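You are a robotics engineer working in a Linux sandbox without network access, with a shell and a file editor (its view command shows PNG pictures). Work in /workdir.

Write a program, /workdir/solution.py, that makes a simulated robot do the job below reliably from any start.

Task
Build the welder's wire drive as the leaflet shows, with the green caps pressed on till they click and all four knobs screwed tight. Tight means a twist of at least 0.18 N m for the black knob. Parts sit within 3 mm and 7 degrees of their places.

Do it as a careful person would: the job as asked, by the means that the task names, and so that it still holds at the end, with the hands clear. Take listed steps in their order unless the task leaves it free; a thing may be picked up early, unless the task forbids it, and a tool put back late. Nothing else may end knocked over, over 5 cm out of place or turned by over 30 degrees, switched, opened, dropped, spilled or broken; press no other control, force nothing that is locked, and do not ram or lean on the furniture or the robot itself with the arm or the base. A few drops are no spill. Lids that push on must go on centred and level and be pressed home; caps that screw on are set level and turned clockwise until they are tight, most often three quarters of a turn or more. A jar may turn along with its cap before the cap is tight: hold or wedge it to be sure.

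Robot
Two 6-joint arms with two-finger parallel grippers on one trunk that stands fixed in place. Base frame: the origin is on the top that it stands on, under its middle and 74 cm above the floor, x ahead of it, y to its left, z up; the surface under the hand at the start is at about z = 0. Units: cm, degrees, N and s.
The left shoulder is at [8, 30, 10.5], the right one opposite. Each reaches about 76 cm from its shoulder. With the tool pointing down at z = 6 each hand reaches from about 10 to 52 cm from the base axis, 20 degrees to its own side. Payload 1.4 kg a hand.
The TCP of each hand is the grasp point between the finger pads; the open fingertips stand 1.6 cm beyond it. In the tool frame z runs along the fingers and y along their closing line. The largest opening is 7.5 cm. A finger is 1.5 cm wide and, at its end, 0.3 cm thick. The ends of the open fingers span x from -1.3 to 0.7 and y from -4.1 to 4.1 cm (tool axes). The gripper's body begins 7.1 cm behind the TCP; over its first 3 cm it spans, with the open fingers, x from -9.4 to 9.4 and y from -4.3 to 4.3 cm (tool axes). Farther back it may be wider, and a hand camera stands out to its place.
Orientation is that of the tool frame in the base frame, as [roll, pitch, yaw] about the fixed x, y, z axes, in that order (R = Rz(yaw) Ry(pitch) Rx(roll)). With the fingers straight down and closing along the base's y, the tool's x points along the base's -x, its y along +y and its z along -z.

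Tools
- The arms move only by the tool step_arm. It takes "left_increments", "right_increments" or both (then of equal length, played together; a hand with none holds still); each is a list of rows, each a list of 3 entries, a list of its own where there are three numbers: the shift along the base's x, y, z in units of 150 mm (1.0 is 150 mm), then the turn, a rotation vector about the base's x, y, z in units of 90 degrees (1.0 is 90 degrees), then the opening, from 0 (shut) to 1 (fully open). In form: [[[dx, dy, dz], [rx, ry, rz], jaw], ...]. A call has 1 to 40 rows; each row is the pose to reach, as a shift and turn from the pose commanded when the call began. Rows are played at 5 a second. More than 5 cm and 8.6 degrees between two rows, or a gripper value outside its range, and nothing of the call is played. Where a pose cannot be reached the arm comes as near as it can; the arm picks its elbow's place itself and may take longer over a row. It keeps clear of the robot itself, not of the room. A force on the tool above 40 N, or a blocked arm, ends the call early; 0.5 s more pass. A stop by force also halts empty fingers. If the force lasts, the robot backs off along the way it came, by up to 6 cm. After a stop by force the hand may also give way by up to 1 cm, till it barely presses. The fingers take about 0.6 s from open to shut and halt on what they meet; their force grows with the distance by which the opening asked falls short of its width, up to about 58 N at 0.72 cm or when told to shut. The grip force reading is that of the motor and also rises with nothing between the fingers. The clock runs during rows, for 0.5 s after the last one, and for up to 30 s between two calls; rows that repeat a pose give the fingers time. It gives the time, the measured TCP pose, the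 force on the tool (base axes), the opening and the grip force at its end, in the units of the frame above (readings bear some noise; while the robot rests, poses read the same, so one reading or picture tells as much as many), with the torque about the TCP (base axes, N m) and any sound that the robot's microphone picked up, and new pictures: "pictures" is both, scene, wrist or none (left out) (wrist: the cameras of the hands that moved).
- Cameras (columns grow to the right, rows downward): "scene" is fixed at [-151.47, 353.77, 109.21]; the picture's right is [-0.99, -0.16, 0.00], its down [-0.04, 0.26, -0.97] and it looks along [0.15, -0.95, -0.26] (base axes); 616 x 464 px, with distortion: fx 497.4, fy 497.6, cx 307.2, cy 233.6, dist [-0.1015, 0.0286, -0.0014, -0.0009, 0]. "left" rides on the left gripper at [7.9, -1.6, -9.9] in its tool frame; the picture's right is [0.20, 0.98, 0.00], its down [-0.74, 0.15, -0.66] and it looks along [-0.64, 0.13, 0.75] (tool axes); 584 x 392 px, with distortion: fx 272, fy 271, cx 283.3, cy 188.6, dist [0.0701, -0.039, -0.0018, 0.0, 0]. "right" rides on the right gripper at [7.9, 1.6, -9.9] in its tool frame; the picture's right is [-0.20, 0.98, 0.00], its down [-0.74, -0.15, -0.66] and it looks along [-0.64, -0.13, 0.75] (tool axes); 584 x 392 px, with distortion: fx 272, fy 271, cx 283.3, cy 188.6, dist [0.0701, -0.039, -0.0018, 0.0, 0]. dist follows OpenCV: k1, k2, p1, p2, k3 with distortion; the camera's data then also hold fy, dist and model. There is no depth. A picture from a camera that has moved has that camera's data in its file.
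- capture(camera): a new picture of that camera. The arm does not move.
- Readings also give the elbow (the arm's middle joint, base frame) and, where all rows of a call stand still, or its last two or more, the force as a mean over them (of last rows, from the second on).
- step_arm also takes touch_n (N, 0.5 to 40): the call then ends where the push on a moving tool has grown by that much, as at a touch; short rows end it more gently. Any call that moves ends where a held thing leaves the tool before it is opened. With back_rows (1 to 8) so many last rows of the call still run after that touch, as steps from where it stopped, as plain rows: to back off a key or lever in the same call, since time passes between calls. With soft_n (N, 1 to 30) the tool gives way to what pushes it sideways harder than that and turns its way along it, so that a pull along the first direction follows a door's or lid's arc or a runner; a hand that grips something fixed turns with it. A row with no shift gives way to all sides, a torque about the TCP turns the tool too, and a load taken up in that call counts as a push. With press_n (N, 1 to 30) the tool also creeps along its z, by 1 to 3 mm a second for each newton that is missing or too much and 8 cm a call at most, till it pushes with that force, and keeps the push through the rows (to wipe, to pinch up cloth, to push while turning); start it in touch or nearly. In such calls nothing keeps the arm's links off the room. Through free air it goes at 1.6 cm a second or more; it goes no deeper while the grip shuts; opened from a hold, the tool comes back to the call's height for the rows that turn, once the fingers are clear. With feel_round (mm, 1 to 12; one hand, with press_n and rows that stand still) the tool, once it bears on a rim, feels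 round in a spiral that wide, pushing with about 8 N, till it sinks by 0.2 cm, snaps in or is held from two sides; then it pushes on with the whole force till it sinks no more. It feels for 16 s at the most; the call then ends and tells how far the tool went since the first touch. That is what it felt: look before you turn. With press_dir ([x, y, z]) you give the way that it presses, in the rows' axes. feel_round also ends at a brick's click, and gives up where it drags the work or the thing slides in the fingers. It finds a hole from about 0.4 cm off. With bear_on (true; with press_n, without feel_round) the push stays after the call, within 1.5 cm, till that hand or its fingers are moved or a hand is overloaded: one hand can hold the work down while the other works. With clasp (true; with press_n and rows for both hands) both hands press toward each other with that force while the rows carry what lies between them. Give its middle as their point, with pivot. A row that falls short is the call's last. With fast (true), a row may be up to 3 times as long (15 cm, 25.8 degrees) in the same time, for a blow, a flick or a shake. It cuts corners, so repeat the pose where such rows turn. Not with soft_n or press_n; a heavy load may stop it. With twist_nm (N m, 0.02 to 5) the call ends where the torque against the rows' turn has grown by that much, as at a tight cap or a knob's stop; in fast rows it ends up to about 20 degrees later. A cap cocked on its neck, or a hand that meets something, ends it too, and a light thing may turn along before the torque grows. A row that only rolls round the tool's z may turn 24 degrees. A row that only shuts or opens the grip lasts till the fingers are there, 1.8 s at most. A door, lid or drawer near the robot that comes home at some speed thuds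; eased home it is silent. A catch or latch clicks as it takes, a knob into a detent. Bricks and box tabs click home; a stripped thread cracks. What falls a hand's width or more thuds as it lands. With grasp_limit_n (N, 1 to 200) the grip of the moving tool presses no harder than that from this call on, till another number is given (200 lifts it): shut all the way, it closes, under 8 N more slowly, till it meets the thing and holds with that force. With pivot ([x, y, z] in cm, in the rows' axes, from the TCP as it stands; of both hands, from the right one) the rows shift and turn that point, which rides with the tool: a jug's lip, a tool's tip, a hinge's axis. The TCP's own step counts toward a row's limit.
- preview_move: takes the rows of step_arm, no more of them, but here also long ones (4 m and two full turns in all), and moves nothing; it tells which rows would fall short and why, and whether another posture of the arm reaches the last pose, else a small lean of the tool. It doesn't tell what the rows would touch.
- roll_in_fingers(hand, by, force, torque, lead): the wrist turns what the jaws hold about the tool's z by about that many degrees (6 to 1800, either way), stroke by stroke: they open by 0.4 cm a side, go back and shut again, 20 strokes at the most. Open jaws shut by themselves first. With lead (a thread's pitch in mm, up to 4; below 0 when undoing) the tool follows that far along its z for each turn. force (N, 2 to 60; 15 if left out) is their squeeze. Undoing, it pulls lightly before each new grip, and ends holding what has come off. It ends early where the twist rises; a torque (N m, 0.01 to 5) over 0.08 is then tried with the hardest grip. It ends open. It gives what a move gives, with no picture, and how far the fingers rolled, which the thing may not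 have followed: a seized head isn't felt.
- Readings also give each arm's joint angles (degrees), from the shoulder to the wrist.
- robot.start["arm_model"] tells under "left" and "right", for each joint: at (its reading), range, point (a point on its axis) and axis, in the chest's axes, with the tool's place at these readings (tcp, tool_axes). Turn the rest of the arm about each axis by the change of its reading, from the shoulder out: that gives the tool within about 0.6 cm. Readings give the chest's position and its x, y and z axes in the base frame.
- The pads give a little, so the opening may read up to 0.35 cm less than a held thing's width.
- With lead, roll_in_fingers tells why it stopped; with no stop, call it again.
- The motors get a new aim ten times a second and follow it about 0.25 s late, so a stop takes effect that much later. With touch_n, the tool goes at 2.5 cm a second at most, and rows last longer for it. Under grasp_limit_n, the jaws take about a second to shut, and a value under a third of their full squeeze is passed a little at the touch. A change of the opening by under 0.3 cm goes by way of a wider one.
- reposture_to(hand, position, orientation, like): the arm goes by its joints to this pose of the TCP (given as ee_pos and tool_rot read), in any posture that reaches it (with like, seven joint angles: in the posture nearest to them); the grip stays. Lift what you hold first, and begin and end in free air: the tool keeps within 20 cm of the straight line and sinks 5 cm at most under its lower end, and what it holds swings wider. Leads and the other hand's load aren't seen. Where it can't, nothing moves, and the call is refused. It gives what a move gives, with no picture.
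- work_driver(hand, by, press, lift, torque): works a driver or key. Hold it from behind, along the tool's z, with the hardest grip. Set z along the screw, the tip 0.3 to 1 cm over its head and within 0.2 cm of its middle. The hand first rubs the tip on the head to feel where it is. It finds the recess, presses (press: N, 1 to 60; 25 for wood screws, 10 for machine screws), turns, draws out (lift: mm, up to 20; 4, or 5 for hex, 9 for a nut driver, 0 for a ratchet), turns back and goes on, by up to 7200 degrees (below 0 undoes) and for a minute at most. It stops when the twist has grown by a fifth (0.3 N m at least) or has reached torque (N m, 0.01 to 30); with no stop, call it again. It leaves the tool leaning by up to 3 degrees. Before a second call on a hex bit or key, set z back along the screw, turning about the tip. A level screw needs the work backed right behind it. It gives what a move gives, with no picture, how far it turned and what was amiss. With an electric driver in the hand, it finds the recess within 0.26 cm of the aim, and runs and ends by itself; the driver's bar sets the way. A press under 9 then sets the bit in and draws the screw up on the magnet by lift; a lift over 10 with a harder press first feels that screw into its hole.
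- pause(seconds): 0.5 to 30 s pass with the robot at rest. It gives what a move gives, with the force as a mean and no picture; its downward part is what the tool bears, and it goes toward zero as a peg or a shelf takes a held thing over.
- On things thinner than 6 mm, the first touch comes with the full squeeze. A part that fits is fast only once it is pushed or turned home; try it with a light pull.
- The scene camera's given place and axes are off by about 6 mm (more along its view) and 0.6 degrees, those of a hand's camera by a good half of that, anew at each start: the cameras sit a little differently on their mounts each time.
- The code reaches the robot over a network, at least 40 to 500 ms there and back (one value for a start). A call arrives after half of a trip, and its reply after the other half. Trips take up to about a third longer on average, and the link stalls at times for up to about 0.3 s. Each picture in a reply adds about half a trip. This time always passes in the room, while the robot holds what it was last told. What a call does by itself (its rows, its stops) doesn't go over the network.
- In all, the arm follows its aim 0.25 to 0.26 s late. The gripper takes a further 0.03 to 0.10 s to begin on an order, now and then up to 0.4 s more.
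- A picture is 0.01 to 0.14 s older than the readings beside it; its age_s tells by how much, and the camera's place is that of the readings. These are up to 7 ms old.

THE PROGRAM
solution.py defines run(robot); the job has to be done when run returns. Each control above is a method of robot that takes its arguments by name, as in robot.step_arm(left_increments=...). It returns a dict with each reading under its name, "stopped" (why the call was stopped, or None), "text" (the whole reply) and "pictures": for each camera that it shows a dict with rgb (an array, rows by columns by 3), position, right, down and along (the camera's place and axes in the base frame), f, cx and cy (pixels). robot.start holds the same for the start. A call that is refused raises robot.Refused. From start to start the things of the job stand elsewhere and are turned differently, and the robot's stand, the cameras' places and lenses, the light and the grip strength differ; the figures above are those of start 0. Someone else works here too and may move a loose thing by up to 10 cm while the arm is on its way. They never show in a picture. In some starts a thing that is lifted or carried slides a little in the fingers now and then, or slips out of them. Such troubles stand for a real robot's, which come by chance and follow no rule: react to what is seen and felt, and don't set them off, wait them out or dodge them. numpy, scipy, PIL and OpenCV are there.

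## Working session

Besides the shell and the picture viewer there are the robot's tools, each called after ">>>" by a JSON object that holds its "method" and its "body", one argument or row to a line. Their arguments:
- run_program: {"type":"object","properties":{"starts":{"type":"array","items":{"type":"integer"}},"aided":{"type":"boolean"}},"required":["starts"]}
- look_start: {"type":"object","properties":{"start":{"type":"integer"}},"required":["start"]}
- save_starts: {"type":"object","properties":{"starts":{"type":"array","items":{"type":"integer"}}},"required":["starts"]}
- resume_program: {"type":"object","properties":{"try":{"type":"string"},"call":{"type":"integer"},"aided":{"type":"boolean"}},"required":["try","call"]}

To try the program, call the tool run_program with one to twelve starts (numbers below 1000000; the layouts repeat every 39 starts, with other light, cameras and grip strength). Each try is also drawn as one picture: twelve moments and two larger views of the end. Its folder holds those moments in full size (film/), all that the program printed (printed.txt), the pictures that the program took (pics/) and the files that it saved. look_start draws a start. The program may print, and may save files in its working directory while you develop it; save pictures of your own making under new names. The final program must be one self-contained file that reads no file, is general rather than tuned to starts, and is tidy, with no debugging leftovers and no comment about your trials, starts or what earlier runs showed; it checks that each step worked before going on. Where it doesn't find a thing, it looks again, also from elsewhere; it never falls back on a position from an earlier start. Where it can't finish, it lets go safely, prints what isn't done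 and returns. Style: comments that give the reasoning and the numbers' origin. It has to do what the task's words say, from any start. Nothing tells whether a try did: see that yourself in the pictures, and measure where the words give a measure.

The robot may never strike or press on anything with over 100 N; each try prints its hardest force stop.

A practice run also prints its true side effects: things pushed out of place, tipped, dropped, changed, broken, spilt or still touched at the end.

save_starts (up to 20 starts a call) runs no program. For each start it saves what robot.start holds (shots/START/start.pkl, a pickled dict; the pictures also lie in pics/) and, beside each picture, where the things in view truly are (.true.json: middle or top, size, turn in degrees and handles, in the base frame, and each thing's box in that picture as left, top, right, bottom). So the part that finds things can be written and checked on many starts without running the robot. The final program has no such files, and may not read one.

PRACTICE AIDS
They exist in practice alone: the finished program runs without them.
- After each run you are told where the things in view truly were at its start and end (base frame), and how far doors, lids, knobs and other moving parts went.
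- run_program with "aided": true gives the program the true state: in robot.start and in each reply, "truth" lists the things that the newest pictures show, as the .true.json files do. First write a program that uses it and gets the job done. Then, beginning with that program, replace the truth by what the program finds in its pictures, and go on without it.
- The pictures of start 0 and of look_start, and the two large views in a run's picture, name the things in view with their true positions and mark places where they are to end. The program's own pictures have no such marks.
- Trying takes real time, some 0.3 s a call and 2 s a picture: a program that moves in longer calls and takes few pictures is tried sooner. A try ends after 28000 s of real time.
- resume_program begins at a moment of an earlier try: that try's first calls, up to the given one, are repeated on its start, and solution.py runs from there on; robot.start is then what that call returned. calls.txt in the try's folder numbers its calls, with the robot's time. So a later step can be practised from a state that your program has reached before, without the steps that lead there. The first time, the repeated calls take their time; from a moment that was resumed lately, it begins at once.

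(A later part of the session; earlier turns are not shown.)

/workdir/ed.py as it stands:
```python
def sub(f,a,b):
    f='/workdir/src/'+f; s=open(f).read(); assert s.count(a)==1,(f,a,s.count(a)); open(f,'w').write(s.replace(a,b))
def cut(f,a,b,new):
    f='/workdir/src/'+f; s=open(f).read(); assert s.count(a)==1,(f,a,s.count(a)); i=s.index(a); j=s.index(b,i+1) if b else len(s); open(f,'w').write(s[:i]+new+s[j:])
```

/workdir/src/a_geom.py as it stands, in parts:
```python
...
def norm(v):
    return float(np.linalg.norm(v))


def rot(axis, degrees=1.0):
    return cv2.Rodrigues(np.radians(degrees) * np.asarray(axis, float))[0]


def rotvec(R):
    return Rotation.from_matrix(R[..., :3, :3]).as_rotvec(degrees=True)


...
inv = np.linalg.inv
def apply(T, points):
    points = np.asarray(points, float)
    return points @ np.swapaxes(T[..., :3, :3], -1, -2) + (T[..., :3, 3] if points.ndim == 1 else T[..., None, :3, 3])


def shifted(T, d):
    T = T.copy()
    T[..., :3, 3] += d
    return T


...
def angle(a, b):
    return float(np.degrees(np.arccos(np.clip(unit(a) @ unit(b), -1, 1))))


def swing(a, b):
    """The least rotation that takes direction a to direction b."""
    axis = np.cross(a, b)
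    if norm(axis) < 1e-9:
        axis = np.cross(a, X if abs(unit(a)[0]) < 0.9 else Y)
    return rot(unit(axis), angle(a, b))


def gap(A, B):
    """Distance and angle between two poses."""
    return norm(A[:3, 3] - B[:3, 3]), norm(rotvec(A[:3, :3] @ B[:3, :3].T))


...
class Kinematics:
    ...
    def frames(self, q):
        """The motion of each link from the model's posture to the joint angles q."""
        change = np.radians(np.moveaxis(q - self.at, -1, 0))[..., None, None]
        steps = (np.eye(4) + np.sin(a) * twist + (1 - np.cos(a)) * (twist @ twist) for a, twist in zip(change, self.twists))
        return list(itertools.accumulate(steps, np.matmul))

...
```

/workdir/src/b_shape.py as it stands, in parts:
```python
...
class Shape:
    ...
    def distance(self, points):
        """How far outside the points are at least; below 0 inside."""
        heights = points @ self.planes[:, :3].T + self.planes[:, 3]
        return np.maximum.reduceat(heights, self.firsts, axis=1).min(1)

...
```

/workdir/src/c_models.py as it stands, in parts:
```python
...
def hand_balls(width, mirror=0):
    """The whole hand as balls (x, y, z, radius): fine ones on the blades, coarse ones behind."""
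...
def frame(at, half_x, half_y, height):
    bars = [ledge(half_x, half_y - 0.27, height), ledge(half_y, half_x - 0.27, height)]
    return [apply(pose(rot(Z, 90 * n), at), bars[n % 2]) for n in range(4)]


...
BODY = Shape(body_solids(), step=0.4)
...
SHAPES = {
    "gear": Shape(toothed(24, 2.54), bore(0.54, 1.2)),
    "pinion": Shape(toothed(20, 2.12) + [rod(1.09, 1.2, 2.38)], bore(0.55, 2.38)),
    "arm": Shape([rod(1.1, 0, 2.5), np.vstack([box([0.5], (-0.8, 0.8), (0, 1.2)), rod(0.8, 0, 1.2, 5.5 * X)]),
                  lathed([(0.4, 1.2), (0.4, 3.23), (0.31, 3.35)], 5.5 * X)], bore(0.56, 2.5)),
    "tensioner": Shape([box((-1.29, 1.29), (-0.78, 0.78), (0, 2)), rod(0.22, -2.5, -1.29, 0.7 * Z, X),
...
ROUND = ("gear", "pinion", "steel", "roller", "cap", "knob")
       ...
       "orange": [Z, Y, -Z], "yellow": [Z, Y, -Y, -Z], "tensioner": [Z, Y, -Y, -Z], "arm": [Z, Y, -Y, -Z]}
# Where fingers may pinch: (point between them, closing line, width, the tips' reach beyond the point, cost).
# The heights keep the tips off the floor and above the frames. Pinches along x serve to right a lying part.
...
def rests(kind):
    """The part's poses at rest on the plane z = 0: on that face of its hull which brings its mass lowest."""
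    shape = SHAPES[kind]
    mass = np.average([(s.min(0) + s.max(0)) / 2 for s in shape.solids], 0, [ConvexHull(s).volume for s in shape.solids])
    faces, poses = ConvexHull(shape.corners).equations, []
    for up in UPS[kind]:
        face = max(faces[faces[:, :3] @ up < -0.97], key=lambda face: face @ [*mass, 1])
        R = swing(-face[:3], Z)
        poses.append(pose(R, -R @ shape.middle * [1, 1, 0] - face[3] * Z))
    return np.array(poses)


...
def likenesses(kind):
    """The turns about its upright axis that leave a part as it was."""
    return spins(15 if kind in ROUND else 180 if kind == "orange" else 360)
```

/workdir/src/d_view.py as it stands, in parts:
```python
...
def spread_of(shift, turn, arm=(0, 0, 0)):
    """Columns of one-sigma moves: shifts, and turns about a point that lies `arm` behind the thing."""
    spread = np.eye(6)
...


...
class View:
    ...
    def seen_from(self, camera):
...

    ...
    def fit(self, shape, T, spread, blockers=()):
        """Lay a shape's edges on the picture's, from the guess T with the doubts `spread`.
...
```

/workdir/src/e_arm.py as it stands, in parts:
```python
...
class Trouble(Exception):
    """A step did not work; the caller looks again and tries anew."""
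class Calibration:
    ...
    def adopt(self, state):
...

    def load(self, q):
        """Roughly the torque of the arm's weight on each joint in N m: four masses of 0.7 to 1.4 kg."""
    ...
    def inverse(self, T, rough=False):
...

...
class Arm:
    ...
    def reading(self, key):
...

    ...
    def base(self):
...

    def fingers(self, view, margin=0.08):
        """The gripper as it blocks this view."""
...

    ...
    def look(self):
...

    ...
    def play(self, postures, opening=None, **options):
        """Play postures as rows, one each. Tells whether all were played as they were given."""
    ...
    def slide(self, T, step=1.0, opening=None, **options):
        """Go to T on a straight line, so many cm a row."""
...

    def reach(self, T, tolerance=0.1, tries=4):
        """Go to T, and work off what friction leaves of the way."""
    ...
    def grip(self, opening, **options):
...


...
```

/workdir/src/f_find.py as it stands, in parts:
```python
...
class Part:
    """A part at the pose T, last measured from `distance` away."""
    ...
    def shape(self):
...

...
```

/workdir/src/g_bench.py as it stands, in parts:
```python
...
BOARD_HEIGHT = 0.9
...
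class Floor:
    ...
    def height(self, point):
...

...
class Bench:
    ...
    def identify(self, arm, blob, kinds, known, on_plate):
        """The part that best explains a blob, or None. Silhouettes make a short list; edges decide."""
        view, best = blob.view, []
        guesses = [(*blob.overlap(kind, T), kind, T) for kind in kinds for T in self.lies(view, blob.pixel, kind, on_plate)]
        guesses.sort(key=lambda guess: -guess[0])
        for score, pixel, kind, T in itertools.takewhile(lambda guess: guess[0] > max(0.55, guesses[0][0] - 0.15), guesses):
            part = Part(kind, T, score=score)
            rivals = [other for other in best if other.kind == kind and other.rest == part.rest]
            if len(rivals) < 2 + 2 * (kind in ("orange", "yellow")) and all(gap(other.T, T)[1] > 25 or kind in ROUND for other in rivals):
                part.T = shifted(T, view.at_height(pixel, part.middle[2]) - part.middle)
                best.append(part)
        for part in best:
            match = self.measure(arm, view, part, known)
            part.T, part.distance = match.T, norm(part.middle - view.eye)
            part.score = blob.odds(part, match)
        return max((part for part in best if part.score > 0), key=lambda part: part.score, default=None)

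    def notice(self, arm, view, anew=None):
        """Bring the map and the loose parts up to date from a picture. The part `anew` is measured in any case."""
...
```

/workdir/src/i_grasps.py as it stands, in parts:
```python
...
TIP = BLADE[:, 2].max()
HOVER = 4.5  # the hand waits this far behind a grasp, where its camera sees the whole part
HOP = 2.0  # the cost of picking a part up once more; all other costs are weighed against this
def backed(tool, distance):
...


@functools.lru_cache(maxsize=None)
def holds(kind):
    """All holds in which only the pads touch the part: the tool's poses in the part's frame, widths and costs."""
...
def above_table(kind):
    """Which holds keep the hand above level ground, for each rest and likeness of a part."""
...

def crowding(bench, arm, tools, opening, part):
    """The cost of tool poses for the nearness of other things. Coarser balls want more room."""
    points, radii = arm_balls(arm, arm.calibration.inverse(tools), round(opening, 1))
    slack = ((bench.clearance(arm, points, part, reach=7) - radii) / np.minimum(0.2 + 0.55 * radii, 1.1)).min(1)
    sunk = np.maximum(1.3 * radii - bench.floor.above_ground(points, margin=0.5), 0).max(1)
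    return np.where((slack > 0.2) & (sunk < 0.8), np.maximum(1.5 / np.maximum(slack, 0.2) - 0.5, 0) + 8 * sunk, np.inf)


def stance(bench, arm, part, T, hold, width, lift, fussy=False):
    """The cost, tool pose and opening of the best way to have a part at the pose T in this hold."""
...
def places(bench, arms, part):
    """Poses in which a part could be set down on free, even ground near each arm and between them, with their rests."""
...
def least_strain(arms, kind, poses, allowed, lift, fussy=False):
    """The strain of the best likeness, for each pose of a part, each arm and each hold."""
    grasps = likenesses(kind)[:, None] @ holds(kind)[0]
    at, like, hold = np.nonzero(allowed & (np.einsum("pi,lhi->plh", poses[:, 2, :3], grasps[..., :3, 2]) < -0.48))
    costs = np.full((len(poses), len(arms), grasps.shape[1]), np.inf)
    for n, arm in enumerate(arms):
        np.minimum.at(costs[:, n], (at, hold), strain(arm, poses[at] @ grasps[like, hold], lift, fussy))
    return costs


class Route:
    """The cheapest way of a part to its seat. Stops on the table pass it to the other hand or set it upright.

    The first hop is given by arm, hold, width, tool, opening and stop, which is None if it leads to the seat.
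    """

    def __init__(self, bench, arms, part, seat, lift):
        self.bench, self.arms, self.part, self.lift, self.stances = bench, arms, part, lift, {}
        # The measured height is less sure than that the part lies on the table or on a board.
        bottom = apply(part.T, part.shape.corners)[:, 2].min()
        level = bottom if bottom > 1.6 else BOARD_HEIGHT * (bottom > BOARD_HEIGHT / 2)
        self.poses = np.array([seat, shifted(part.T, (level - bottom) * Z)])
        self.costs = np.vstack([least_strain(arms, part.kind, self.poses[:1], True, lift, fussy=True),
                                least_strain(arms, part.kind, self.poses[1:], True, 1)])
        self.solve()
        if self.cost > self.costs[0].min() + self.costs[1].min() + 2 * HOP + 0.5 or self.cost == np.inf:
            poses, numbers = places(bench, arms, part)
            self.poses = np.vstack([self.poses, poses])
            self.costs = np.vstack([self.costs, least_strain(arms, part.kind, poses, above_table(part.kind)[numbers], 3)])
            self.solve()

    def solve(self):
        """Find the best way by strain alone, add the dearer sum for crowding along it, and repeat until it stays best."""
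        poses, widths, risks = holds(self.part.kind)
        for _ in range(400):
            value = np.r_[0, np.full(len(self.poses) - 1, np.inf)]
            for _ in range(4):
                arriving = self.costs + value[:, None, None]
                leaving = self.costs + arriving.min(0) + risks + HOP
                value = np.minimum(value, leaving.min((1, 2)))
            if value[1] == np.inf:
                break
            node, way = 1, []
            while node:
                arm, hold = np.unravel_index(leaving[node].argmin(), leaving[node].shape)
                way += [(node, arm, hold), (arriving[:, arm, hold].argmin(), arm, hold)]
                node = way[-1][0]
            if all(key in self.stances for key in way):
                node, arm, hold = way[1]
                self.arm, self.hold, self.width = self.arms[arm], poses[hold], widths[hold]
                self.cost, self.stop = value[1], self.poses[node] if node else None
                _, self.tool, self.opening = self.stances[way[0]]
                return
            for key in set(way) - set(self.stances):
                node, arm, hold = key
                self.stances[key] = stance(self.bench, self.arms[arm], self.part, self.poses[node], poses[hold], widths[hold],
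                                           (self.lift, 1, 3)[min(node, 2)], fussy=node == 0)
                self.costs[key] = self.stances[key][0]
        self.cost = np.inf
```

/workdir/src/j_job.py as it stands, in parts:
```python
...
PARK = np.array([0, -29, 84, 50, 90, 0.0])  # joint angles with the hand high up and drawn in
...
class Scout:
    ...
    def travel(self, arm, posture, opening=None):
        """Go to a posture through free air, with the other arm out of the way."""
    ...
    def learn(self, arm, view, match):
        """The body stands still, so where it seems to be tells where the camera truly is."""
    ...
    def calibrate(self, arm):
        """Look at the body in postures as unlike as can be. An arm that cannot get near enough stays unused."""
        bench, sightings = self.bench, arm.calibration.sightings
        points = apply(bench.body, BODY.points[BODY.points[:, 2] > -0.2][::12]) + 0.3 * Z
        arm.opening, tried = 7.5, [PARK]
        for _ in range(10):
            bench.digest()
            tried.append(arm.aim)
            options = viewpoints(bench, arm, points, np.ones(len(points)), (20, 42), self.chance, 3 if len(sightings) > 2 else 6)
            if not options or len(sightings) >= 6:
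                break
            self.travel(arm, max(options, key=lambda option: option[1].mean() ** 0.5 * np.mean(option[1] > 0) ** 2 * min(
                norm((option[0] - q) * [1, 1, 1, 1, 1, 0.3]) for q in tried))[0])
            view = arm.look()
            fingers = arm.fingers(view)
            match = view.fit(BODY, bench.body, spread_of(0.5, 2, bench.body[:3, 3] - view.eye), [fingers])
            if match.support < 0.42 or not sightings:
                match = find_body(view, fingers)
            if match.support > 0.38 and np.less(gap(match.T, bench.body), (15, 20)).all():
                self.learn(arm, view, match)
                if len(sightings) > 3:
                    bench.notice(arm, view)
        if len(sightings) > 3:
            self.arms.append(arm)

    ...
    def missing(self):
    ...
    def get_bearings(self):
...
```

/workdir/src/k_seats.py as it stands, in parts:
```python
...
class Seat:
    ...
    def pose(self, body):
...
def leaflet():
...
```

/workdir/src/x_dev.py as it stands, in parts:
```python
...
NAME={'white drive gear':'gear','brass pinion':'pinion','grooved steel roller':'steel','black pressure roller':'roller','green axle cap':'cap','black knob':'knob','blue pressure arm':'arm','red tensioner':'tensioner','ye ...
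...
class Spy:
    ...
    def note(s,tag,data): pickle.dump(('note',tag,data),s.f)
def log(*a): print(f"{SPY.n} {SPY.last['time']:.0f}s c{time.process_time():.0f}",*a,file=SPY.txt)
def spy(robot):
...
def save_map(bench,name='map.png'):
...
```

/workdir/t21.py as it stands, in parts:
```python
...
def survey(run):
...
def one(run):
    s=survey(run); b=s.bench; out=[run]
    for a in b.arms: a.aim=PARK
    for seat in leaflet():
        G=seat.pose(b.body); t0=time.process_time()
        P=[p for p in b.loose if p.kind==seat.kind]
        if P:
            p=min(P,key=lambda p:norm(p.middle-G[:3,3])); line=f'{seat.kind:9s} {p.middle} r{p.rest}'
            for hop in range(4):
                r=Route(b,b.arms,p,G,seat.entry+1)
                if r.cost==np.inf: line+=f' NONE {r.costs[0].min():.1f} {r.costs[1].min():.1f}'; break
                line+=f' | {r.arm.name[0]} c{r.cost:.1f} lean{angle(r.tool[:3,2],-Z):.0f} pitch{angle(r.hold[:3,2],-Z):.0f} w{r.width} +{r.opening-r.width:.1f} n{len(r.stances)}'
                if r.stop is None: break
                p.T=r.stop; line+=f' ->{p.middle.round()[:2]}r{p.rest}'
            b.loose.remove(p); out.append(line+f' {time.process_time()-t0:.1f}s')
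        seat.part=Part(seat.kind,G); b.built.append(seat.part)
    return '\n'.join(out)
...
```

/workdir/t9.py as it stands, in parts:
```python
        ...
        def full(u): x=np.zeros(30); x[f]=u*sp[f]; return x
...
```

```bash
cd /workdir && python - <<'E'
from ed import *
cut('c_models.py','# Where fingers may pinch','@functools.lru_cache(maxsize=None)\ndef rests','''# Where fingers may pinch: (point between them, closing line, width, that point's x on the pad and depth from the tip, cost).
# The heights keep the tips off the floor and above the frames. Pinches along x serve to right a lying part.
PINCHES = {
    **{kind: [(z * Z, Y, width, (0, 0.35), cost) for z, cost in ((0.65, 0), (0.9, 0.4))]
       for kind, width in (("gear", 4.9), ("steel", 3.7), ("roller", 3.0))},
    "pinion": [(0.65 * Z, Y, 4.1, (0, 0.35), 0.1), (1.9 * Z, Y, 2.2, (0, 0.4), 0)],
    "cap": [(0.75 * Z, Y, 1.6, (0, 0.4), 0), (0.9 * Z, Y, 1.6, (0, 0.3), 0.4)],
    "knob": [(1.1 * Z, Y, 2.8, (0, 0.6), 0), (1.1 * Z, Y, 2.8, (0, 0.35), 0.3)],
    "arm": [(1.9 * Z, rot(Z, turn) @ Y, 2.2, (0, 0.45), 0.3) for turn in (-60, -30, 30, 60, 90)] + [(1.5 * Z, Y, 2.2, (0, 0.7), 0)],
    "tensioner": [(1.45 * Z, Y, 1.6, (0, 0.55), 0), (0.33 * X + 0.85 * Z, X, 5.7, (-0.3, 0.6), 1.5)],
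    "yellow": [(1.9 * Z, Y, 1.2, (0, 0.65), 0), (0.48 * X + 1.86 * Z, X, 4.0, (-0.35, 0.5), 1.5)],
    "orange": [(1.9 * Z, Y, 1.2, (0, 0.65), 0), (1.86 * Z, X, 3.0, (-0.35, 0.5), 1.5)]}


''')
cut('i_grasps.py','@functools.lru_cache(maxsize=None)\ndef holds','def crowding','''class Holds:
    """All holds in which only the pads touch a kind of part. Each is the tool's pose in the part's frame."""

    def __init__(self, kind):
        found = []
        for point, line, width, (x, depth), risk in PINCHES[kind]:
            balls = np.vstack([hand_balls(width + extra) for extra in (0.3, 1.5)])
            for y, pitch in itertools.product([line, -line][:1 + (len(likenesses(kind)) == 1)], np.arange(0, 360, 7.5)):
                z = rot(y, pitch) @ -Z
                hold = pose(np.c_[np.cross(y, z), y, z], point) @ pose(None, (-x, 0, depth - TIP))
                if (SHAPES[kind].distance(apply(hold, balls[:, :3])) > balls[:, 3]).all():
                    found.append((hold, width, risk, balls))
        self.poses, self.widths, self.risks, balls = map(np.array, zip(*found))
        self.grasps = likenesses(kind)[:, None] @ self.poses
        ups = (rests(kind)[:, None, None] @ self.grasps)[..., 2, :]
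        heights = np.einsum("rlhi,hbi->rlhb", ups[..., :3], balls[..., :3]) + ups[..., 3:]
        self.above_table = (heights > 1.3 * balls[..., 3]).all(-1)
        # A part let go with a tilt of up to 15 degrees falls into its rest, so one hold can stand in for its neighbours.
        y, z = self.poses[:, :3, 1], self.poses[:, :3, 2]
        tilts = np.degrees(np.arccos(np.clip(z @ z.T, -1, 1)))
        self.swaps = np.where((y @ y.T > 0.99) & (self.risks == self.risks[:, None]) & (tilts < 16), (tilts / 9) ** 2, np.inf)


holds = functools.lru_cache(maxsize=None)(Holds)


def strain(arm, tools, lift, fussy=False):
    """The cost of tool poses for their lean, their reach and the nearness of joint limits, on the way there too."""
    ways = tools, shifted(tools, lift * Z), backed(tools, HOVER * (not fussy))
    margin = np.min([arm.model.margin(arm.calibration.inverse(way, rough=True)) for way in ways], 0)
    lean = np.degrees(np.arccos(np.clip(-tools[..., 2, 2], -1, 1))) / 42  # a little beyond this the hand grazes the table
    far = np.maximum(np.linalg.norm(tools[..., :2, 3] - arm.base[:2], axis=-1) - 35, 0) / 25
    return np.where(margin > 3, 4 / np.maximum(margin, 3) + lean ** 8 + (lean ** 2 + far ** 2) * (1 + 5 * fussy), np.inf)


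''')
cut('i_grasps.py','    grasps = likenesses(kind)[:, None] @ holds(kind)[0]','    at, like','    grasps = holds(kind).grasps\n')
cut('i_grasps.py','class Route:',None,'''class Route:
    """The cheapest way of a part to its seat. Stops on the table pass it to the other hand or set it upright.

    The first hop is made by `arm`, which opens to `opening`, goes to the pose `grasp` and has the part in `hold`
    at `width`. It lets go at the pose `drop`, where the part then has the pose `stop`. Both are None for the seat.
    """

    def __init__(self, bench, arms, part, seat, lift):
        self.bench, self.arms, self.part, self.lift, self.stances = bench, arms, part, lift, {}
        # The measured height is less sure than that the part lies on the table or on a board.
        bottom = apply(part.T, part.shape.corners)[:, 2].min()
        level = bottom if bottom > 1.6 else BOARD_HEIGHT * (bottom > BOARD_HEIGHT / 2)
        self.poses = np.array([seat, shifted(part.T, (level - bottom) * Z)])
        self.costs = np.vstack([least_strain(arms, part.kind, self.poses[:1], True, lift, fussy=True),
                                least_strain(arms, part.kind, self.poses[1:], True, 1)])
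        self.cost = self.solve()
        if self.cost >= self.costs[0].min() + self.costs[1].min() + 2 * HOP + 0.5:
            poses, numbers = places(bench, arms, part)
            self.poses = np.vstack([self.poses, poses])
            self.costs = np.vstack([self.costs, least_strain(arms, part.kind, poses, holds(part.kind).above_table[numbers], 3)])
            self.cost = self.solve()

    def solve(self):
        """Find the best way by strain alone, add the crowding along it, which is slow to reckon, and repeat until it stays best."""
        held = holds(self.part.kind)
        for _ in range(400):
            value = np.full(len(self.poses), np.inf)
            seating = self.costs[0] + 3 * held.risks
            for _ in range(5):
                arriving = self.costs + value[:, None, None]
                arriving[1] = np.inf
                stopping = arriving.min(0)[:, None] + held.swaps
                leaving = self.costs + np.minimum(seating, stopping.min(2)) + held.risks + HOP
                value[1:] = leaving[1:].min((1, 2))
            if value[1] == np.inf:
                break
            way, node = [], 1
            while node and len(way) < 10:
                arm, hold = np.unravel_index(leaving[node].argmin(), leaving[node].shape)
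                swap = stopping[arm, hold].argmin()
                direct = seating[arm, hold] <= stopping[arm, hold, swap]
                way += [(node, arm, hold), (0, arm, hold) if direct else (arriving[:, arm, swap].argmin(), arm, swap)]
                node = way[-1][0]
            if all(key in self.stances for key in way):
                (_, arm, hold), (node, _, _) = way[:2]
                self.arm, self.width = self.arms[arm], held.widths[hold]
                _, tool, self.opening = self.stances[way[0]]
                self.hold = inv(self.poses[1]) @ tool
                self.stop, self.drop = (self.poses[node], self.stances[way[1]][1]) if node else (None, None)
                return value[1]
            for key in set(way) - set(self.stances):
                node, arm, hold = key
                self.stances[key] = stance(self.bench, self.arms[arm], self.part, self.poses[node], held.poses[hold],
                                           held.widths[hold], (self.lift, 1, 3)[min(node, 2)], fussy=node == 0)
                self.costs[key] = self.stances[key][0]
        return np.inf
''')
s=open('t21.py').read()
s=s.replace("n{len(r.stances)}'","n{len(r.stances)} ({r.costs[1].min():.1f},{r.costs[0].min():.1f})'")
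open('t21.py','w').write(s)
E
python t21.py 011_start1 011_start9 011_start6 011_start7 011_start8 011_start0| cut -c1-260 | grep -v -E '\| [lr] c[234]\.'
```

```text
multiprocessing.pool.RemoteTraceback: 
"""
Traceback (most recent call last):
  File "/workdir/t21.py", line 24, in one
    line+=f' | {r.arm.name[0]} c{r.cost:.1f} lean{angle(r.tool[:3,2],-Z):.0f} pitch{angle(r.hold[:3,2],-Z):.0f} w{r.width} +{r.opening-r.width:.1f} n{len(r.stances)} ({r.costs[1].min():.1f},{r.costs[0].min():.1f})'
                                                        ^^^^^^
AttributeError: 'Route' object has no attribute 'tool'
"""

The above exception was the direct cause of the following exception:

Traceback (most recent call last):
  File "/workdir/t21.py", line 30, in <module>
    if __name__=='__main__': print('\n'.join(Pool(2).map(one,runs(*sys.argv[1:]),1)))
                                             ~~~~~~~~~~~^^^^^^^^^^^^^^^^^^^^^^^^^^^
AttributeError: 'Route' object has no attribute 'tool'
```

```bash
cd /workdir && sed -i 's/r.tool\[/(p.T@r.hold)[/' t21.py && python t21.py 011_start1 011_start9 011_start6 011_start7 011_start8 011_start0| cut -c1-300 | grep -v -E 'r[0-3] \| [lr] c[234]\.'
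```

```text
011_start1
arm       [ 32.18 -15.17   2.38] r0 | l c5.3 lean15 pitch15 w2.2 +1.5 n12 (0.2,0.5) 0.3s
tensioner [ 44.82 -34.44   0.87] r0 | r c8.2 lean7 pitch8 w1.6 +1.5 n62 (0.2,1.0) ->[ 26. -14.]r0 | r c5.7 lean8 pitch8 w1.6 +1.5 n14 (0.2,1.0) 0.7s
yellow    [50.17 30.28  0.44] r2 NONE 0.3 0.4 0.1s
steel     [ 33.05 -23.47   1.1 ] r0 | r c6.6 lean7 pitch8 w3.7 +1.5 n35 (0.2,0.4) 0.5s
cap       [ 32.59 -30.84   0.64] r0 | r c8.4 lean3 pitch0 w1.6 +1.5 n48 (1.0,0.7) 0.5s
011_start9
tensioner [46.96 -7.09  0.81] r0 | r c5.3 lean8 pitch8 w1.6 +1.5 n6 (0.5,0.3) 0.1s
yellow    [53.16 10.59  1.46] r0 | l c6.0 lean16 pitch15 w1.2 +1.5 n17 (0.6,0.3) 0.1s
011_start6
tensioner [ 31.83 -11.63   2.11] r0 | l c7.0 lean16 pitch15 w1.6 +1.5 n24 (0.2,0.4) 0.2s
tensioner [15.34 39.22  0.77] r0 | l c7.9 lean16 pitch15 w1.6 +1.5 n33 (0.2,1.8) ->[ 8. 54.]r0 | l c5.2 lean8 pitch8 w1.6 +1.5 n6 (0.1,0.9) 0.2s
011_start7
arm       [42.34  8.76  2.02] r0 | l c5.2 lean16 pitch15 w2.2 +1.5 n10 (0.3,1.5) 0.1s
tensioner [23.09 36.07  0.94] r0 | l c7.7 lean1 pitch0 w1.6 +1.5 n29 (0.2,1.1) ->[10.  8.]r0 | r c5.4 lean8 pitch8 w1.6 +1.5 n6 (0.2,1.1) 0.3s
orange    [ 48.34 -25.63   0.51] r1 NONE 0.4 0.4 0.0s
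steel     [ 17.89 -31.71   1.01] r0 | r c5.8 lean21 pitch8 w3.7 +1.5 n28 (0.2,0.9) 0.2s
roller    [36.39 20.4   1.08] r0 | l c5.0 lean15 pitch15 w3.0 +1.5 n12 (0.2,0.7) 0.1s
011_start8
tensioner [ 20.25 -28.44   1.69] r0 | r c7.6 lean9 pitch8 w1.6 +1.5 n31 (0.2,1.8) ->[ 30. -28.]r0 | r c5.1 lean8 pitch8 w1.6 +1.5 n6 (0.2,0.8) 0.3s
yellow    [ 26.92 -14.63   1.83] r0 NONE 1.3 1.3 0.6s
yellow    [31.69 37.76  1.49] r0 | l c5.9 lean15 pitch15 w1.2 +1.5 n35 (0.2,0.3) 0.2s
cap       [45.86 -9.66  0.54] r0 | r c5.8 lean8 pitch8 w1.6 +1.5 n29 (0.5,0.5) 0.3s
cap       [48.11 11.23  1.47] r0 | l c5.2 lean6 pitch7 w1.6 +1.5 n14 (0.4,0.6) 0.1s
011_start0
gear      [43.46 -5.74  0.54] r0 | l c9.3 lean3 pitch0 w4.9 +1.5 n89 (1.3,0.7) 0.7s
tensioner [50.02 -0.89  1.03] r0 | l c8.4 lean16 pitch15 w1.6 +0.8 n18 (0.9,0.2) 0.1s
tensioner [53.32 40.64  0.92] r0 | l c5.0 lean9 pitch8 w1.6 +1.5 n6 (0.5,0.3) 0.0s
roller    [19.21 33.41  0.27] r0 | l c5.3 lean6 pitch8 w3.0 +1.5 n24 (0.5,0.8) 0.3s
roller    [ 20.51 -14.05   0.28] r0 | l c7.9 lean2 pitch0 w3.0 +1.5 n74 (1.1,0.9) 0.7s
cap       [24.95 28.18  0.99] r0 | l c8.2 lean0 pitch0 w1.6 +1.5 n36 (1.4,0.7) 0.5s
knob      [ 35.83 -14.01   1.9 ] r0 | l c5.1 lean14 pitch15 w2.8 +1.5 n14 (0.2,0.4) 0.3s
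```

```bash
cd /workdir && sed -i 's/(-0.35, 0.5), 1.5/(-0.35, 0.42), 1.5/g' src/c_models.py && cat > t22.py <<'E'
from t21 import *
for k in SHAPES:
    h=holds(k)
    for r,R in enumerate(rests(k)):
        T=R@h.grasps; lean=np.degrees(np.arccos(np.clip(-T[...,2,2],-1,1)))*np.where(T[...,2,0]>0,1,-1); lev=abs(T[...,2,1])<.15
        print(k,r,[(float(w),float(q),*np.round([lean[m].min(),lean[m].max()]).tolist()) for w,q in sorted(set(zip(h.widths,h.risks))) for m in [h.above_table[r]&lev&(h.widths==w)&(h.risks==q)] if m.any()], 'side',np.round(np.degrees(np.arcsin(abs(T[...,2,1])[h.above_table[r]].max(initial=0)))))
s=survey('011_start8'); b=s.bench
for a in b.arms: a.aim=PARK
print(a.model.range)
for seat in leaflet():
    G=seat.pose(b.body); h=holds(seat.kind); out=[]
    for a in b.arms:
        o=[(*stance(b,a,Part(seat.kind,G),G,H,w,seat.entry+1,True),q) for H,w,q in zip(h.poses,h.widths,h.risks) if H[2,2]<-.9]
        c,T,op,q=min(o,key=lambda x:x[0]+3*x[3])
        if c<np.inf: out.append(f'{a.name} {c:.1f} strain {strain(a,T,seat.entry+1,True):.1f} lean {angle(T[:3,2],-Z):.0f} q{a.calibration.inverse(T).round()} risk {q}')
    print(seat.kind,*out)
    seat.part=Part(seat.kind,G); b.built.append(seat.part)
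E
python t22.py
```

```text
gear 0 [(4.9, 0.0, -15.0, 30.0), (4.9, 0.4, -45.0, 38.0)] side 0.0
pinion 0 [(2.2, 0.0, -23.0, 45.0), (4.1, 0.1, -15.0, 30.0)] side 0.0
pinion 1 [(4.1, 0.1, -45.0, 45.0)] side 0.0
arm 0 [(2.2, 0.0, -45.0, 45.0), (2.2, 0.3, -53.0, 45.0)] side 0.0
arm 1 [(2.2, 0.3, -45.0, 8.0)] side 3.0
arm 2 [(2.2, 0.3, -45.0, 8.0)] side 3.0
arm 3 [(2.2, 0.0, -45.0, 38.0)] side 1.0
tensioner 0 [(1.6, 0.0, -45.0, 45.0), (5.7, 1.5, -8.0, 38.0)] side 0.0
tensioner 1 [(5.7, 1.5, -0.0, 38.0)] side 0.0
tensioner 2 [(5.7, 1.5, -0.0, 38.0)] side 0.0
tensioner 3 [(5.7, 1.5, -38.0, 45.0)] side 0.0
yellow 0 [(1.2, 0.0, -45.0, 45.0), (4.0, 1.5, -45.0, 45.0)] side 0.0
yellow 1 [(4.0, 1.5, 15.0, 38.0)] side 0.0
yellow 2 [(4.0, 1.5, 15.0, 38.0)] side 0.0
yellow 3 [(4.0, 1.5, -15.0, 38.0)] side 0.0
orange 0 [(1.2, 0.0, -45.0, 45.0), (3.0, 1.5, -45.0, 45.0)] side 0.0
orange 1 [(3.0, 1.5, 15.0, 38.0)] side 0.0
orange 2 [(3.0, 1.5, -15.0, 38.0)] side 0.0
steel 0 [(3.7, 0.0, -15.0, 30.0), (3.7, 0.4, -45.0, 38.0)] side 0.0
roller 0 [(3.0, 0.0, -15.0, 30.0), (3.0, 0.4, -45.0, 38.0)] side 0.0
cap 0 [(1.6, 0.0, -23.0, 38.0), (1.6, 0.4, -45.0, 38.0)] side 0.0
cap 1 [(1.6, 0.0, -7.0, 8.0), (1.6, 0.4, -11.0, 17.0)] side 8.0
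cap 2 [(1.6, 0.0, -8.0, 8.0), (1.6, 0.4, -0.0, -0.0)] side 0.0
knob 0 [(2.8, 0.0, -45.0, 38.0), (2.8, 0.3, -45.0, 45.0)] side 0.0
knob 1 [(2.8, 0.0, -45.0, 38.0), (2.8, 0.3, -45.0, 45.0)] side 17.0
knob 2 [(2.8, 0.3, -23.0, 38.0)] side 0.0
[[-148.  173.]
 [ -88.  118.]
 [   2.  175.]
 [ -88.   88.]
 [   2.  178.]
 [-118.  118.]]
pinion right 0.5 strain 0.5 lean 0 q[  60.   19.   90.   71.   89. -105.] risk 0.0 left 0.5 strain 0.4 lean 0 q[  64.   18.   91.   71.   89. -102.] risk 0.0
gear right 2.5 strain 1.2 lean 8 q[54. 36. 67. 70. 89. -6.] risk 0.0 left 1.3 strain 0.4 lean 0 q[ 43.  15.  98.  67.  89. 103.] risk 0.0
gear right 1.4 strain 0.4 lean 0 q[ 40.  18.  95.  68.  89. 100.] risk 0.0 left 2.3 strain 1.0 lean 8 q[57. 34. 70. 68. 89. -3.] risk 0.0
arm right 4.1 strain 3.8 lean 22 q[51. 39. 62. 57. 87. -5.] risk 0.0 left 0.9 strain 0.6 lean 0 q[31. 21. 89. 70. 89. 87.] risk 0.0
arm right 1.1 strain 0.7 lean 0 q[29. 24. 85. 71. 89. 86.] risk 0.0 left 3.9 strain 3.5 lean 22 q[53. 36. 66. 55. 88. -4.] risk 0.0
tensioner right 5.2 strain 2.2 lean 15 q[ 47.  42.  56.  72. 100.  46.] risk 0.0 left 2.4 strain 0.9 lean 0 q[39. 38. 64. 79. 89. 38.] risk 0.0
tensioner right 2.9 strain 0.8 lean 8 q[38. 34. 69. 72. 94. 38.] risk 0.0 left 4.4 strain 2.3 lean 8 q[47. 46. 49. 80. 95. 47.] risk 0.0
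yellow right 3.9 strain 2.3 lean 15 q[ 55.  41.  56.  70.  81. -34.] risk 0.0 left 1.3 strain 0.3 lean 0 q[ 48.  20.  89.  71.  89. -43.] risk 0.0
yellow right 1.3 strain 0.3 lean 0 q[ 45.  23.  86.  72.  89. -45.] risk 0.0 left 3.7 strain 2.0 lean 15 q[ 58.  39.  60.  69.  81. -32.] risk 0.0
orange right 2.0 strain 0.7 lean 8 q[ 51.  31.  73.  71.  85. -39.] risk 0.0 left 1.8 strain 0.9 lean 0 q[ 55.  35.  66.  78.  89. -35.] risk 0.0
steel right 3.0 strain 1.3 lean 0 q[  60.   30.   75.   75.   89. -105.] risk 0.0 left 2.1 strain 0.4 lean 0 q[  57.   14.   97.   70.   89. -108.] risk 0.0
steel right 2.2 strain 0.5 lean 0 q[41. 23. 85. 72. 89. 71.] risk 0.0 left 2.8 strain 1.1 lean 0 q[  63.   28.   77.   75.   89. -103.] risk 0.0
roller right 2.7 strain 1.7 lean 15 q[51. 34. 67. 67. 99. 38.] risk 0.0 left 1.8 strain 0.6 lean 8 q[44. 24. 82. 70. 96. 55.] risk 0.0
roller right 1.9 strain 0.7 lean 8 q[41. 27. 79. 70. 95. 53.] risk 0.0 left 2.6 strain 1.6 lean 15 q[53. 31. 71. 66. 99. 40.] risk 0.0
cap right 3.1 strain 1.4 lean 8 q[ 42.  32.  70.  76.  82. 105.] risk 0.0 left 1.7 strain 0.5 lean 0 q[  53.   20.   86.   74.   89. -101.] risk 0.0
cap right 1.8 strain 0.6 lean 0 q[ 37.  21.  84.  74.  89. 109.] risk 0.0 left 2.8 strain 1.2 lean 8 q[ 44.  29.  75.  74.  82. 107.] risk 0.0
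knob right 1.4 strain 1.1 lean 8 q[  63.   28.   76.   75.   97. -102.] risk 0.0 left 0.7 strain 0.4 lean 0 q[ 57.  16.  90.  74.  89. -93.] risk 0.0
knob right 0.7 strain 0.4 lean 0 q[ 54.  18.  88.  74.  89. -96.] risk 0.0 left 1.3 strain 1.0 lean 8 q[  66.   26.   78.   75.   97. -100.] risk 0.0
knob right 4.0 strain 3.8 lean 22 q[51. 40. 56. 62. 92.  6.] risk 0.0 left 0.7 strain 0.5 lean 0 q[ 31.  17.  89.  74.  89. 106.] risk 0.0
knob right 0.8 strain 0.5 lean 0 q[  42.   20.   86.   75.   89. -108.] risk 0.0 left 3.7 strain 3.5 lean 22 q[53. 37. 61. 60. 87. -7.] risk 0.0
```

```bash
cd /workdir && python - <<'E'
from ed import *
sub('c_models.py','''        R = swing(-face[:3], Z)
        poses.append(pose(R, -R @ shape.middle * [1, 1, 0] - face[3] * Z))''','''        R = swing(up if kind in ROUND else -face[:3], Z)
        poses.append(pose(R, -R @ shape.middle * [1, 1, 0] - (shape.corners @ R[2]).min() * Z))''')
sub('c_models.py','(0.9 * Z, Y, 1.6, (0, 0.3), 0.4)]','(0.9 * Z, Y, 1.6, (0, 0.3), 0.4), (0.5 * Z, Y, 1.6, (0, 0.3), 0.8)]')
cut('c_models.py','    "tensioner": [(1.45','@functools.lru_cache(maxsize=None)\ndef rests','''    **{kind: [(z * Z, Y, width, (0, 0.6), 0), (end, X, length, (-0.35, 0.42), 1.5), (end, X, length, (0.3, 0.28), 2.5)]
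       for kind, z, width, end, length in (("tensioner", 1.5, 1.6, (0.33, 0, 0.85), 5.7), ("yellow", 1.9, 1.2, (0.48, 0, 1.86), 4.0),
                                           ("orange", 1.9, 1.2, (0, 0, 1.86), 3.0))}}


''')
sub('i_grasps.py','''    The first hop is made by `arm`, which opens to `opening`, goes to the pose `grasp` and has the part in `hold`
    at `width`. It lets go''','''    The first hop is made by `arm`, which opens to `opening` and takes the part in `hold`, where it is `width` wide.
    It lets go''')
sub('j_job.py','''            self.travel(arm, max(options, key=lambda option: option[1].mean() ** 0.5 * np.mean(option[1] > 0) ** 2 * min(
                norm((option[0] - q) * [1, 1, 1, 1, 1, 0.3]) for q in tried))[0])
''','''            tried.append(max(options, key=lambda option: option[1].mean() ** 0.5 * np.mean(option[1] > 0) ** 2 * min(
                norm((option[0] - q) * [1, 1, 1, 1, 1, 0.3]) for q in tried))[0])
            try:
                self.travel(arm, tried[-1])
            except Trouble:
                continue
''')
sub('j_job.py','''7.5, [PARK]''','''7.5, [PARK, arm.aim]''')
sub('j_job.py','''            tried.append(arm.aim)
''','')
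sub('g_bench.py','''        for part in best:
            match = self''','''        best += [Part(known.kind, known.T)] if known else []
        for part in best:
            match = self''')
E
cat > src/l_fitter.py <<'E'


# ----------------------------------------------------------------------------
# Handling the parts.
# ----------------------------------------------------------------------------
LIFT = 1.2  # a part waits this far above its post or frame


class Fitter(Scout):
    def route(self, part, seat):
        return Route(self.bench, self.arms, part, seat.pose(self.bench.body), seat.entry + LIFT)

    def approach(self, part, seat):
        """Bring a hand over a part and look, until the part lies as the plan took it to. Gives the route and the grasp."""
        bench = self.bench
        for _ in range(4):
            route, before = self.route(part, seat), part.T
            if route.cost == np.inf:
                raise Trouble(f"no way to take the {part.kind}")
            arm, planned = route.arm, part.T @ route.hold
            self.travel(arm, arm.calibration.inverse(backed(planned, HOVER)), route.opening)
            bench.notice(arm, arm.look(), anew=part)
            if part.T is before or part.kind != seat.kind:
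                raise Trouble(f"the {seat.kind} is not where it was")
            grasp = min(part.T @ likenesses(part.kind) @ route.hold, key=lambda tool: gap(tool, planned)[1])
            log('approach', part.kind, part.middle, part.rest, arm.name, f'cost {route.cost:.1f} lean {angle(grasp[:3, 2], -Z):.0f} score {part.score:.1f}', np.array(gap(grasp, planned)), route.stop is not None, true_error(self, part))
            if np.less(gap(grasp, planned), (0.9, 10)).all():
                return route, grasp
        raise Trouble(f"the {part.kind} looks different each time")

    def pick(self, part, route, grasp):
        arm = route.arm
        if not (arm.reach(backed(grasp, 1.8), 0.25) and arm.reach(grasp, 0.12, 3)):
            raise Trouble(f"the hand was stopped over the {part.kind}")
        log('  at grasp', apply(inv(grasp), arm.tool[:3, 3]))
        arm.grip(0, grasp_limit_n=40)
        arm.held, arm.hold = part, inv(part.T) @ grasp
        self.bench.loose.remove(part)
        arm.slide(shifted(backed(grasp, HOVER - 1.5), 1.5 * Z))
        if not -0.7 < arm.width - route.width < 0.3:
            raise Trouble(f"the fingers missed the {part.kind}")
        self.measure_hold(arm, arm.look(), 0.25)

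    def measure_hold(self, arm, view, doubt):
        """Fit the part in the fingers. The pads leave it free to shift along them and to turn about the closing line."""
        part, T = arm.held, inv(arm.hold)
        view = view.seen_from(arm.mount)
        spread = np.c_[spread_of((doubt, 0.04, doubt), (1.5, 30 * doubt, 1.5)), np.r_[0, 0, 0, 30 * doubt * T[:3, 2] * (part.kind in ROUND)]]
        match = view.fit(part.shape, T, spread, [arm.fingers(view)])
        log('  hold', f'w {arm.width:.2f} sup {match.support:.2f}', apply(match.T, part.shape.middle) - apply(T, part.shape.middle), rotvec(match.T @ inv(T)))
        SPY.note('hold', dict(n=SPY.n, kind=part.kind, T0=T, T=match.T, mount=arm.mount, w=arm.width, h=arm.name, sup=match.support))
        if match.support < 0.2:
            raise Trouble(f"the {part.kind} is not in the fingers as it should be")
        arm.hold, part.T = inv(match.T), arm.tool @ match.T

    def let_go(self, arm, away, extra=0.7):
        part, tool = arm.held, arm.tool
        part.T, arm.held = tool @ inv(arm.hold), None
        self.bench.loose.append(part)
        arm.grip(arm.width + extra)
        arm.slide(shifted(tool, away), 0.8)

    def set_down(self, arm, drop):
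        """Set the held part down on the table, with the tool at about this pose."""
        corners = apply(drop @ inv(arm.hold), arm.held.shape.corners)
        drop = shifted(drop, (self.bench.floor.height(corners.mean(0)) - corners[:, 2].min()) * Z)
        self.travel(arm, arm.calibration.inverse(shifted(drop, 3 * Z)))
        arm.reach(shifted(drop, Z), 0.3)
        arm.slide(shifted(drop, -0.3 * Z), 0.4)
        self.let_go(arm, -HOVER * drop[:3, 2], 1.5)

    def sight(self, arm, seat):
        """Take a picture over the body. Gives the view and the seat's pose as this arm has to aim for it."""
        bench, view = self.bench, arm.look()
        blockers = [arm.fingers(view)] + [(part.shape, part.T, 0.1) for part in bench.built]
        if arm.held:
            self.measure_hold(arm, view, 0.15)
            blockers.append((arm.held.shape, arm.held.T, 0.1))
        match = view.fit(BODY, bench.body, spread_of(0.2, 0.5, bench.body[:3, 3] - view.eye), blockers)
        log('  body', f'sup {match.support:.2f}', seat.pose(match.T)[:3, 3] - seat.pose(bench.body)[:3, 3], rotvec(match.T @ inv(bench.body)))
        if match.support < 0.25:
            raise Trouble("the body does not show as it should")
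        self.learn(arm, view, match)
        if arm.held:
            arm.held.T = view.camera @ inv(arm.hold @ arm.mount)
            log('  part', apply(inv(seat.pose(bench.body)), arm.held.T[:3, 3]), f'tilt {angle(arm.held.T[:3, 2], Z):.1f}', true_error(self, arm.held))
        if seat.on:
            carrier = seat.on.part
            spread = spread_of((0.04, 0.04, 0.02), (0.3, 0.3, 1.5), carrier.middle - carrier.T[:3, 3])
            blockers = bench.blockers(arm, view, carrier) + ([(arm.held.shape, arm.held.T, 0.1)] if arm.held else [])
            found = view.fit(carrier.shape, carrier.T, spread, blockers)
            log('  carrier', f'sup {found.support:.2f} len {found.length:.0f}', apply(inv(seat.on.pose(bench.body)) @ found.T, 5.5 * X) - 5.5 * X)
            carrier.T = found.T
        SPY.note('sight', dict(n=SPY.n, camera=view.camera, mount=arm.mount, w=arm.width, h=arm.name, body=bench.body, seat=(seat.kind, seat.pose(bench.body)), held=arm.held and arm.held.T, built=[(p.kind, p.T) for p in bench.built]))
        return view, arm.tool @ arm.mount @ inv(view.camera) @ seat.pose(bench.body)

    def aim(self, arm, goal):
        """The tool pose, nearest to the present one, that has the held part at the goal."""
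        T = arm.tool @ inv(arm.hold)
        if arm.held.kind in ROUND:
            return pose(swing(T[:3, 2], goal[:3, 2]) @ T[:3, :3], goal[:3, 3]) @ arm.hold
        return min(goal @ likenesses(arm.held.kind), key=lambda like: gap(like, T)[1]) @ arm.hold

    def fit_in(self, arm, seat):
        bench, part = self.bench, arm.held
        cost, tool, _ = stance(bench, arm, part, seat.pose(bench.body), arm.hold, arm.width, seat.entry + LIFT, fussy=True)
        if cost == np.inf:
            raise Trouble(f"the {part.kind} cannot be put in as it is held")
        log('fit_in', f'cost {cost:.1f} lean {angle(tool[:3, 2], -Z):.0f}', arm.calibration.inverse(tool).round())
        self.travel(arm, arm.calibration.inverse(shifted(tool, (seat.entry + LIFT) * Z)))
        tool = self.aim(arm, self.sight(arm, seat)[1])
        off = lambda: arm.tool[:3, 3] - tool[:3, 3]
        arm.reach(shifted(tool, (seat.entry + 0.5) * Z), 0.08)
        log('  above', off())
        arm.play([arm.aim] * 3, press_n=8, feel_round=5, press_dir=[0, 0, -1])
        log('  felt', off(), arm.reading('wrist_force'))
        if off()[2] > 0.25:
            arm.play([arm.aim] * 3, press_n=8, feel_round=5, press_dir=[0, 0, -1])
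            log('  felt', off(), arm.reading('wrist_force'))
        self.sight(arm, seat)
        self.let_go(arm, 2.5 * Z)
        self.sight(arm, seat)
        bench.loose.remove(part)
        bench.built.append(part)
        seat.part, part.T = part, seat.pose(bench.body)
        log('  RESULT', part.kind, true_error(self, part))
E
cat >> src/x_dev.py <<'E'
def true_error(s,part):
    """true minus believed middle in body frame"""
    tr=SPY.truth or []
    for t in tr:
        if t['name']=='wire drive body': SPY.by=t['centre'][1]
    c=[t for t in tr if NAME.get(t['name'])==part.kind]
    if not c or 'by' not in SPY.__dict__: return ''
    m=apply(pose(None,(31.75,SPY.by,6.25))@inv(s.bench.body),part.middle); t=min(c,key=lambda t:norm(t['centre']-m))
    return f"TRUE {t['centre']-m} tilt {t['tilt']} yaw {t['yaw']}"
def save_state(s,seats):
    b=s.bench; parts=b.loose+b.built
    d=dict(body=b.body,floor=b.floor.__dict__,parts=[p.__dict__ for p in parts],nloose=len(b.loose),seats=[parts.index(x.part) if x.part else None for x in seats],used=[a.name for a in s.arms],by=SPY.__dict__.get('by'),
           arms=[dict(mount=a.mount,state=a.calibration.state,sightings=a.calibration.sightings,aim=a.aim,opening=a.opening) for a in b.arms],start={k:v for k,v in SPY.first.items()})
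    import gzip; pickle.dump(d,gzip.open(f"state_{SPY.last['time']:.1f}.pkl",'wb',1)); log('STATE',SPY.last['time'])
def make(robot,cls):
    """a new job, or one restored from the saved state that fits the resumed moment"""
    import glob,gzip
    r=spy(robot); seats=leaflet(); SPY.first=robot.start
    if robot.start['time']<1: s=cls(r); return s,seats
    now=robot.start; F=glob.glob(f"../*/state_{now['time']:.1f}.pkl"); d=pickle.load(gzip.open(max(F,key=os.path.getmtime))); r.start=SPY.first=d['start']; s=cls(r); s.link.reply=now; b=s.bench; SPY.note('first',d['start'])
    if d['by'] is not None: SPY.by=d['by']
    b.body=d['body']; b.floor.__dict__.update(d['floor']); parts=[Part('gear',None) for p in d['parts']]
    for p,x in zip(parts,d['parts']): p.__dict__.update(x)
    b.loose,b.built=parts[:d['nloose']],parts[d['nloose']:]
    for x,n in zip(seats,d['seats']): x.part=None if n is None else parts[n]
    for a,x in zip(b.arms,d['arms']): a.mount,a.aim,a.opening=x['mount'],x['aim'],x['opening']; a.calibration.sightings=x['sightings']; a.calibration.adopt(x['state'])
    s.arms=[a for n in d['used'] for a in b.arms if a.name==n]
    return s,seats
E
cat > src/x_run11.py <<'E'
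def run(robot):
    s,seats=make(robot,Fitter)
    try:
        if s.bench.body is None: s.get_bearings(); log([a.name for a in s.arms],s.missing(),len(s.bench.loose),SPY.npic); save_map(s.bench)
        for seat in seats[:10]:
            if seat.part: continue
            save_state(s,seats)
            for attempt in range(6):
                try:
                    part=min((p for p in s.bench.loose if p.kind==seat.kind),key=lambda p:norm(p.middle-seat.pose(s.bench.body)[:3,3])+30*p.failures)
                    route,grasp=s.approach(part,seat); s.pick(part,route,grasp)
                    if route.stop is None: s.fit_in(route.arm,seat); break
                    s.set_down(route.arm,route.drop)
                except Trouble as t:
                    log('TROUBLE',t); part.failures+=1
                    for a in s.arms:
                        if a.held: s.let_go(a,2*Z)
    except Exception: log(traceback.format_exc()); print('EXC')
E
./mk.sh src/x_run11.py; grep -n "stops so far" -r runs/011_start0/log.txt | head -3
```

```text
1:95 270s c25    >> stopped in row 15 (right hand): the force on the tool passed its limit at 40 N (the readings are from after the stop); the commanded pose is now the measured one | stops so far: 1, the hardest at 40 N | stopped in row 15 (right hand): the force on the tool passed its limit at 40 N (the readings are from after the stop); the commanded pose is now the measured one
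2:96 272s c25    >> None | stops so far: 1, the hardest at 40 N
3:98 277s c26    >> None | stops so far: 1, the hardest at 40 N
```

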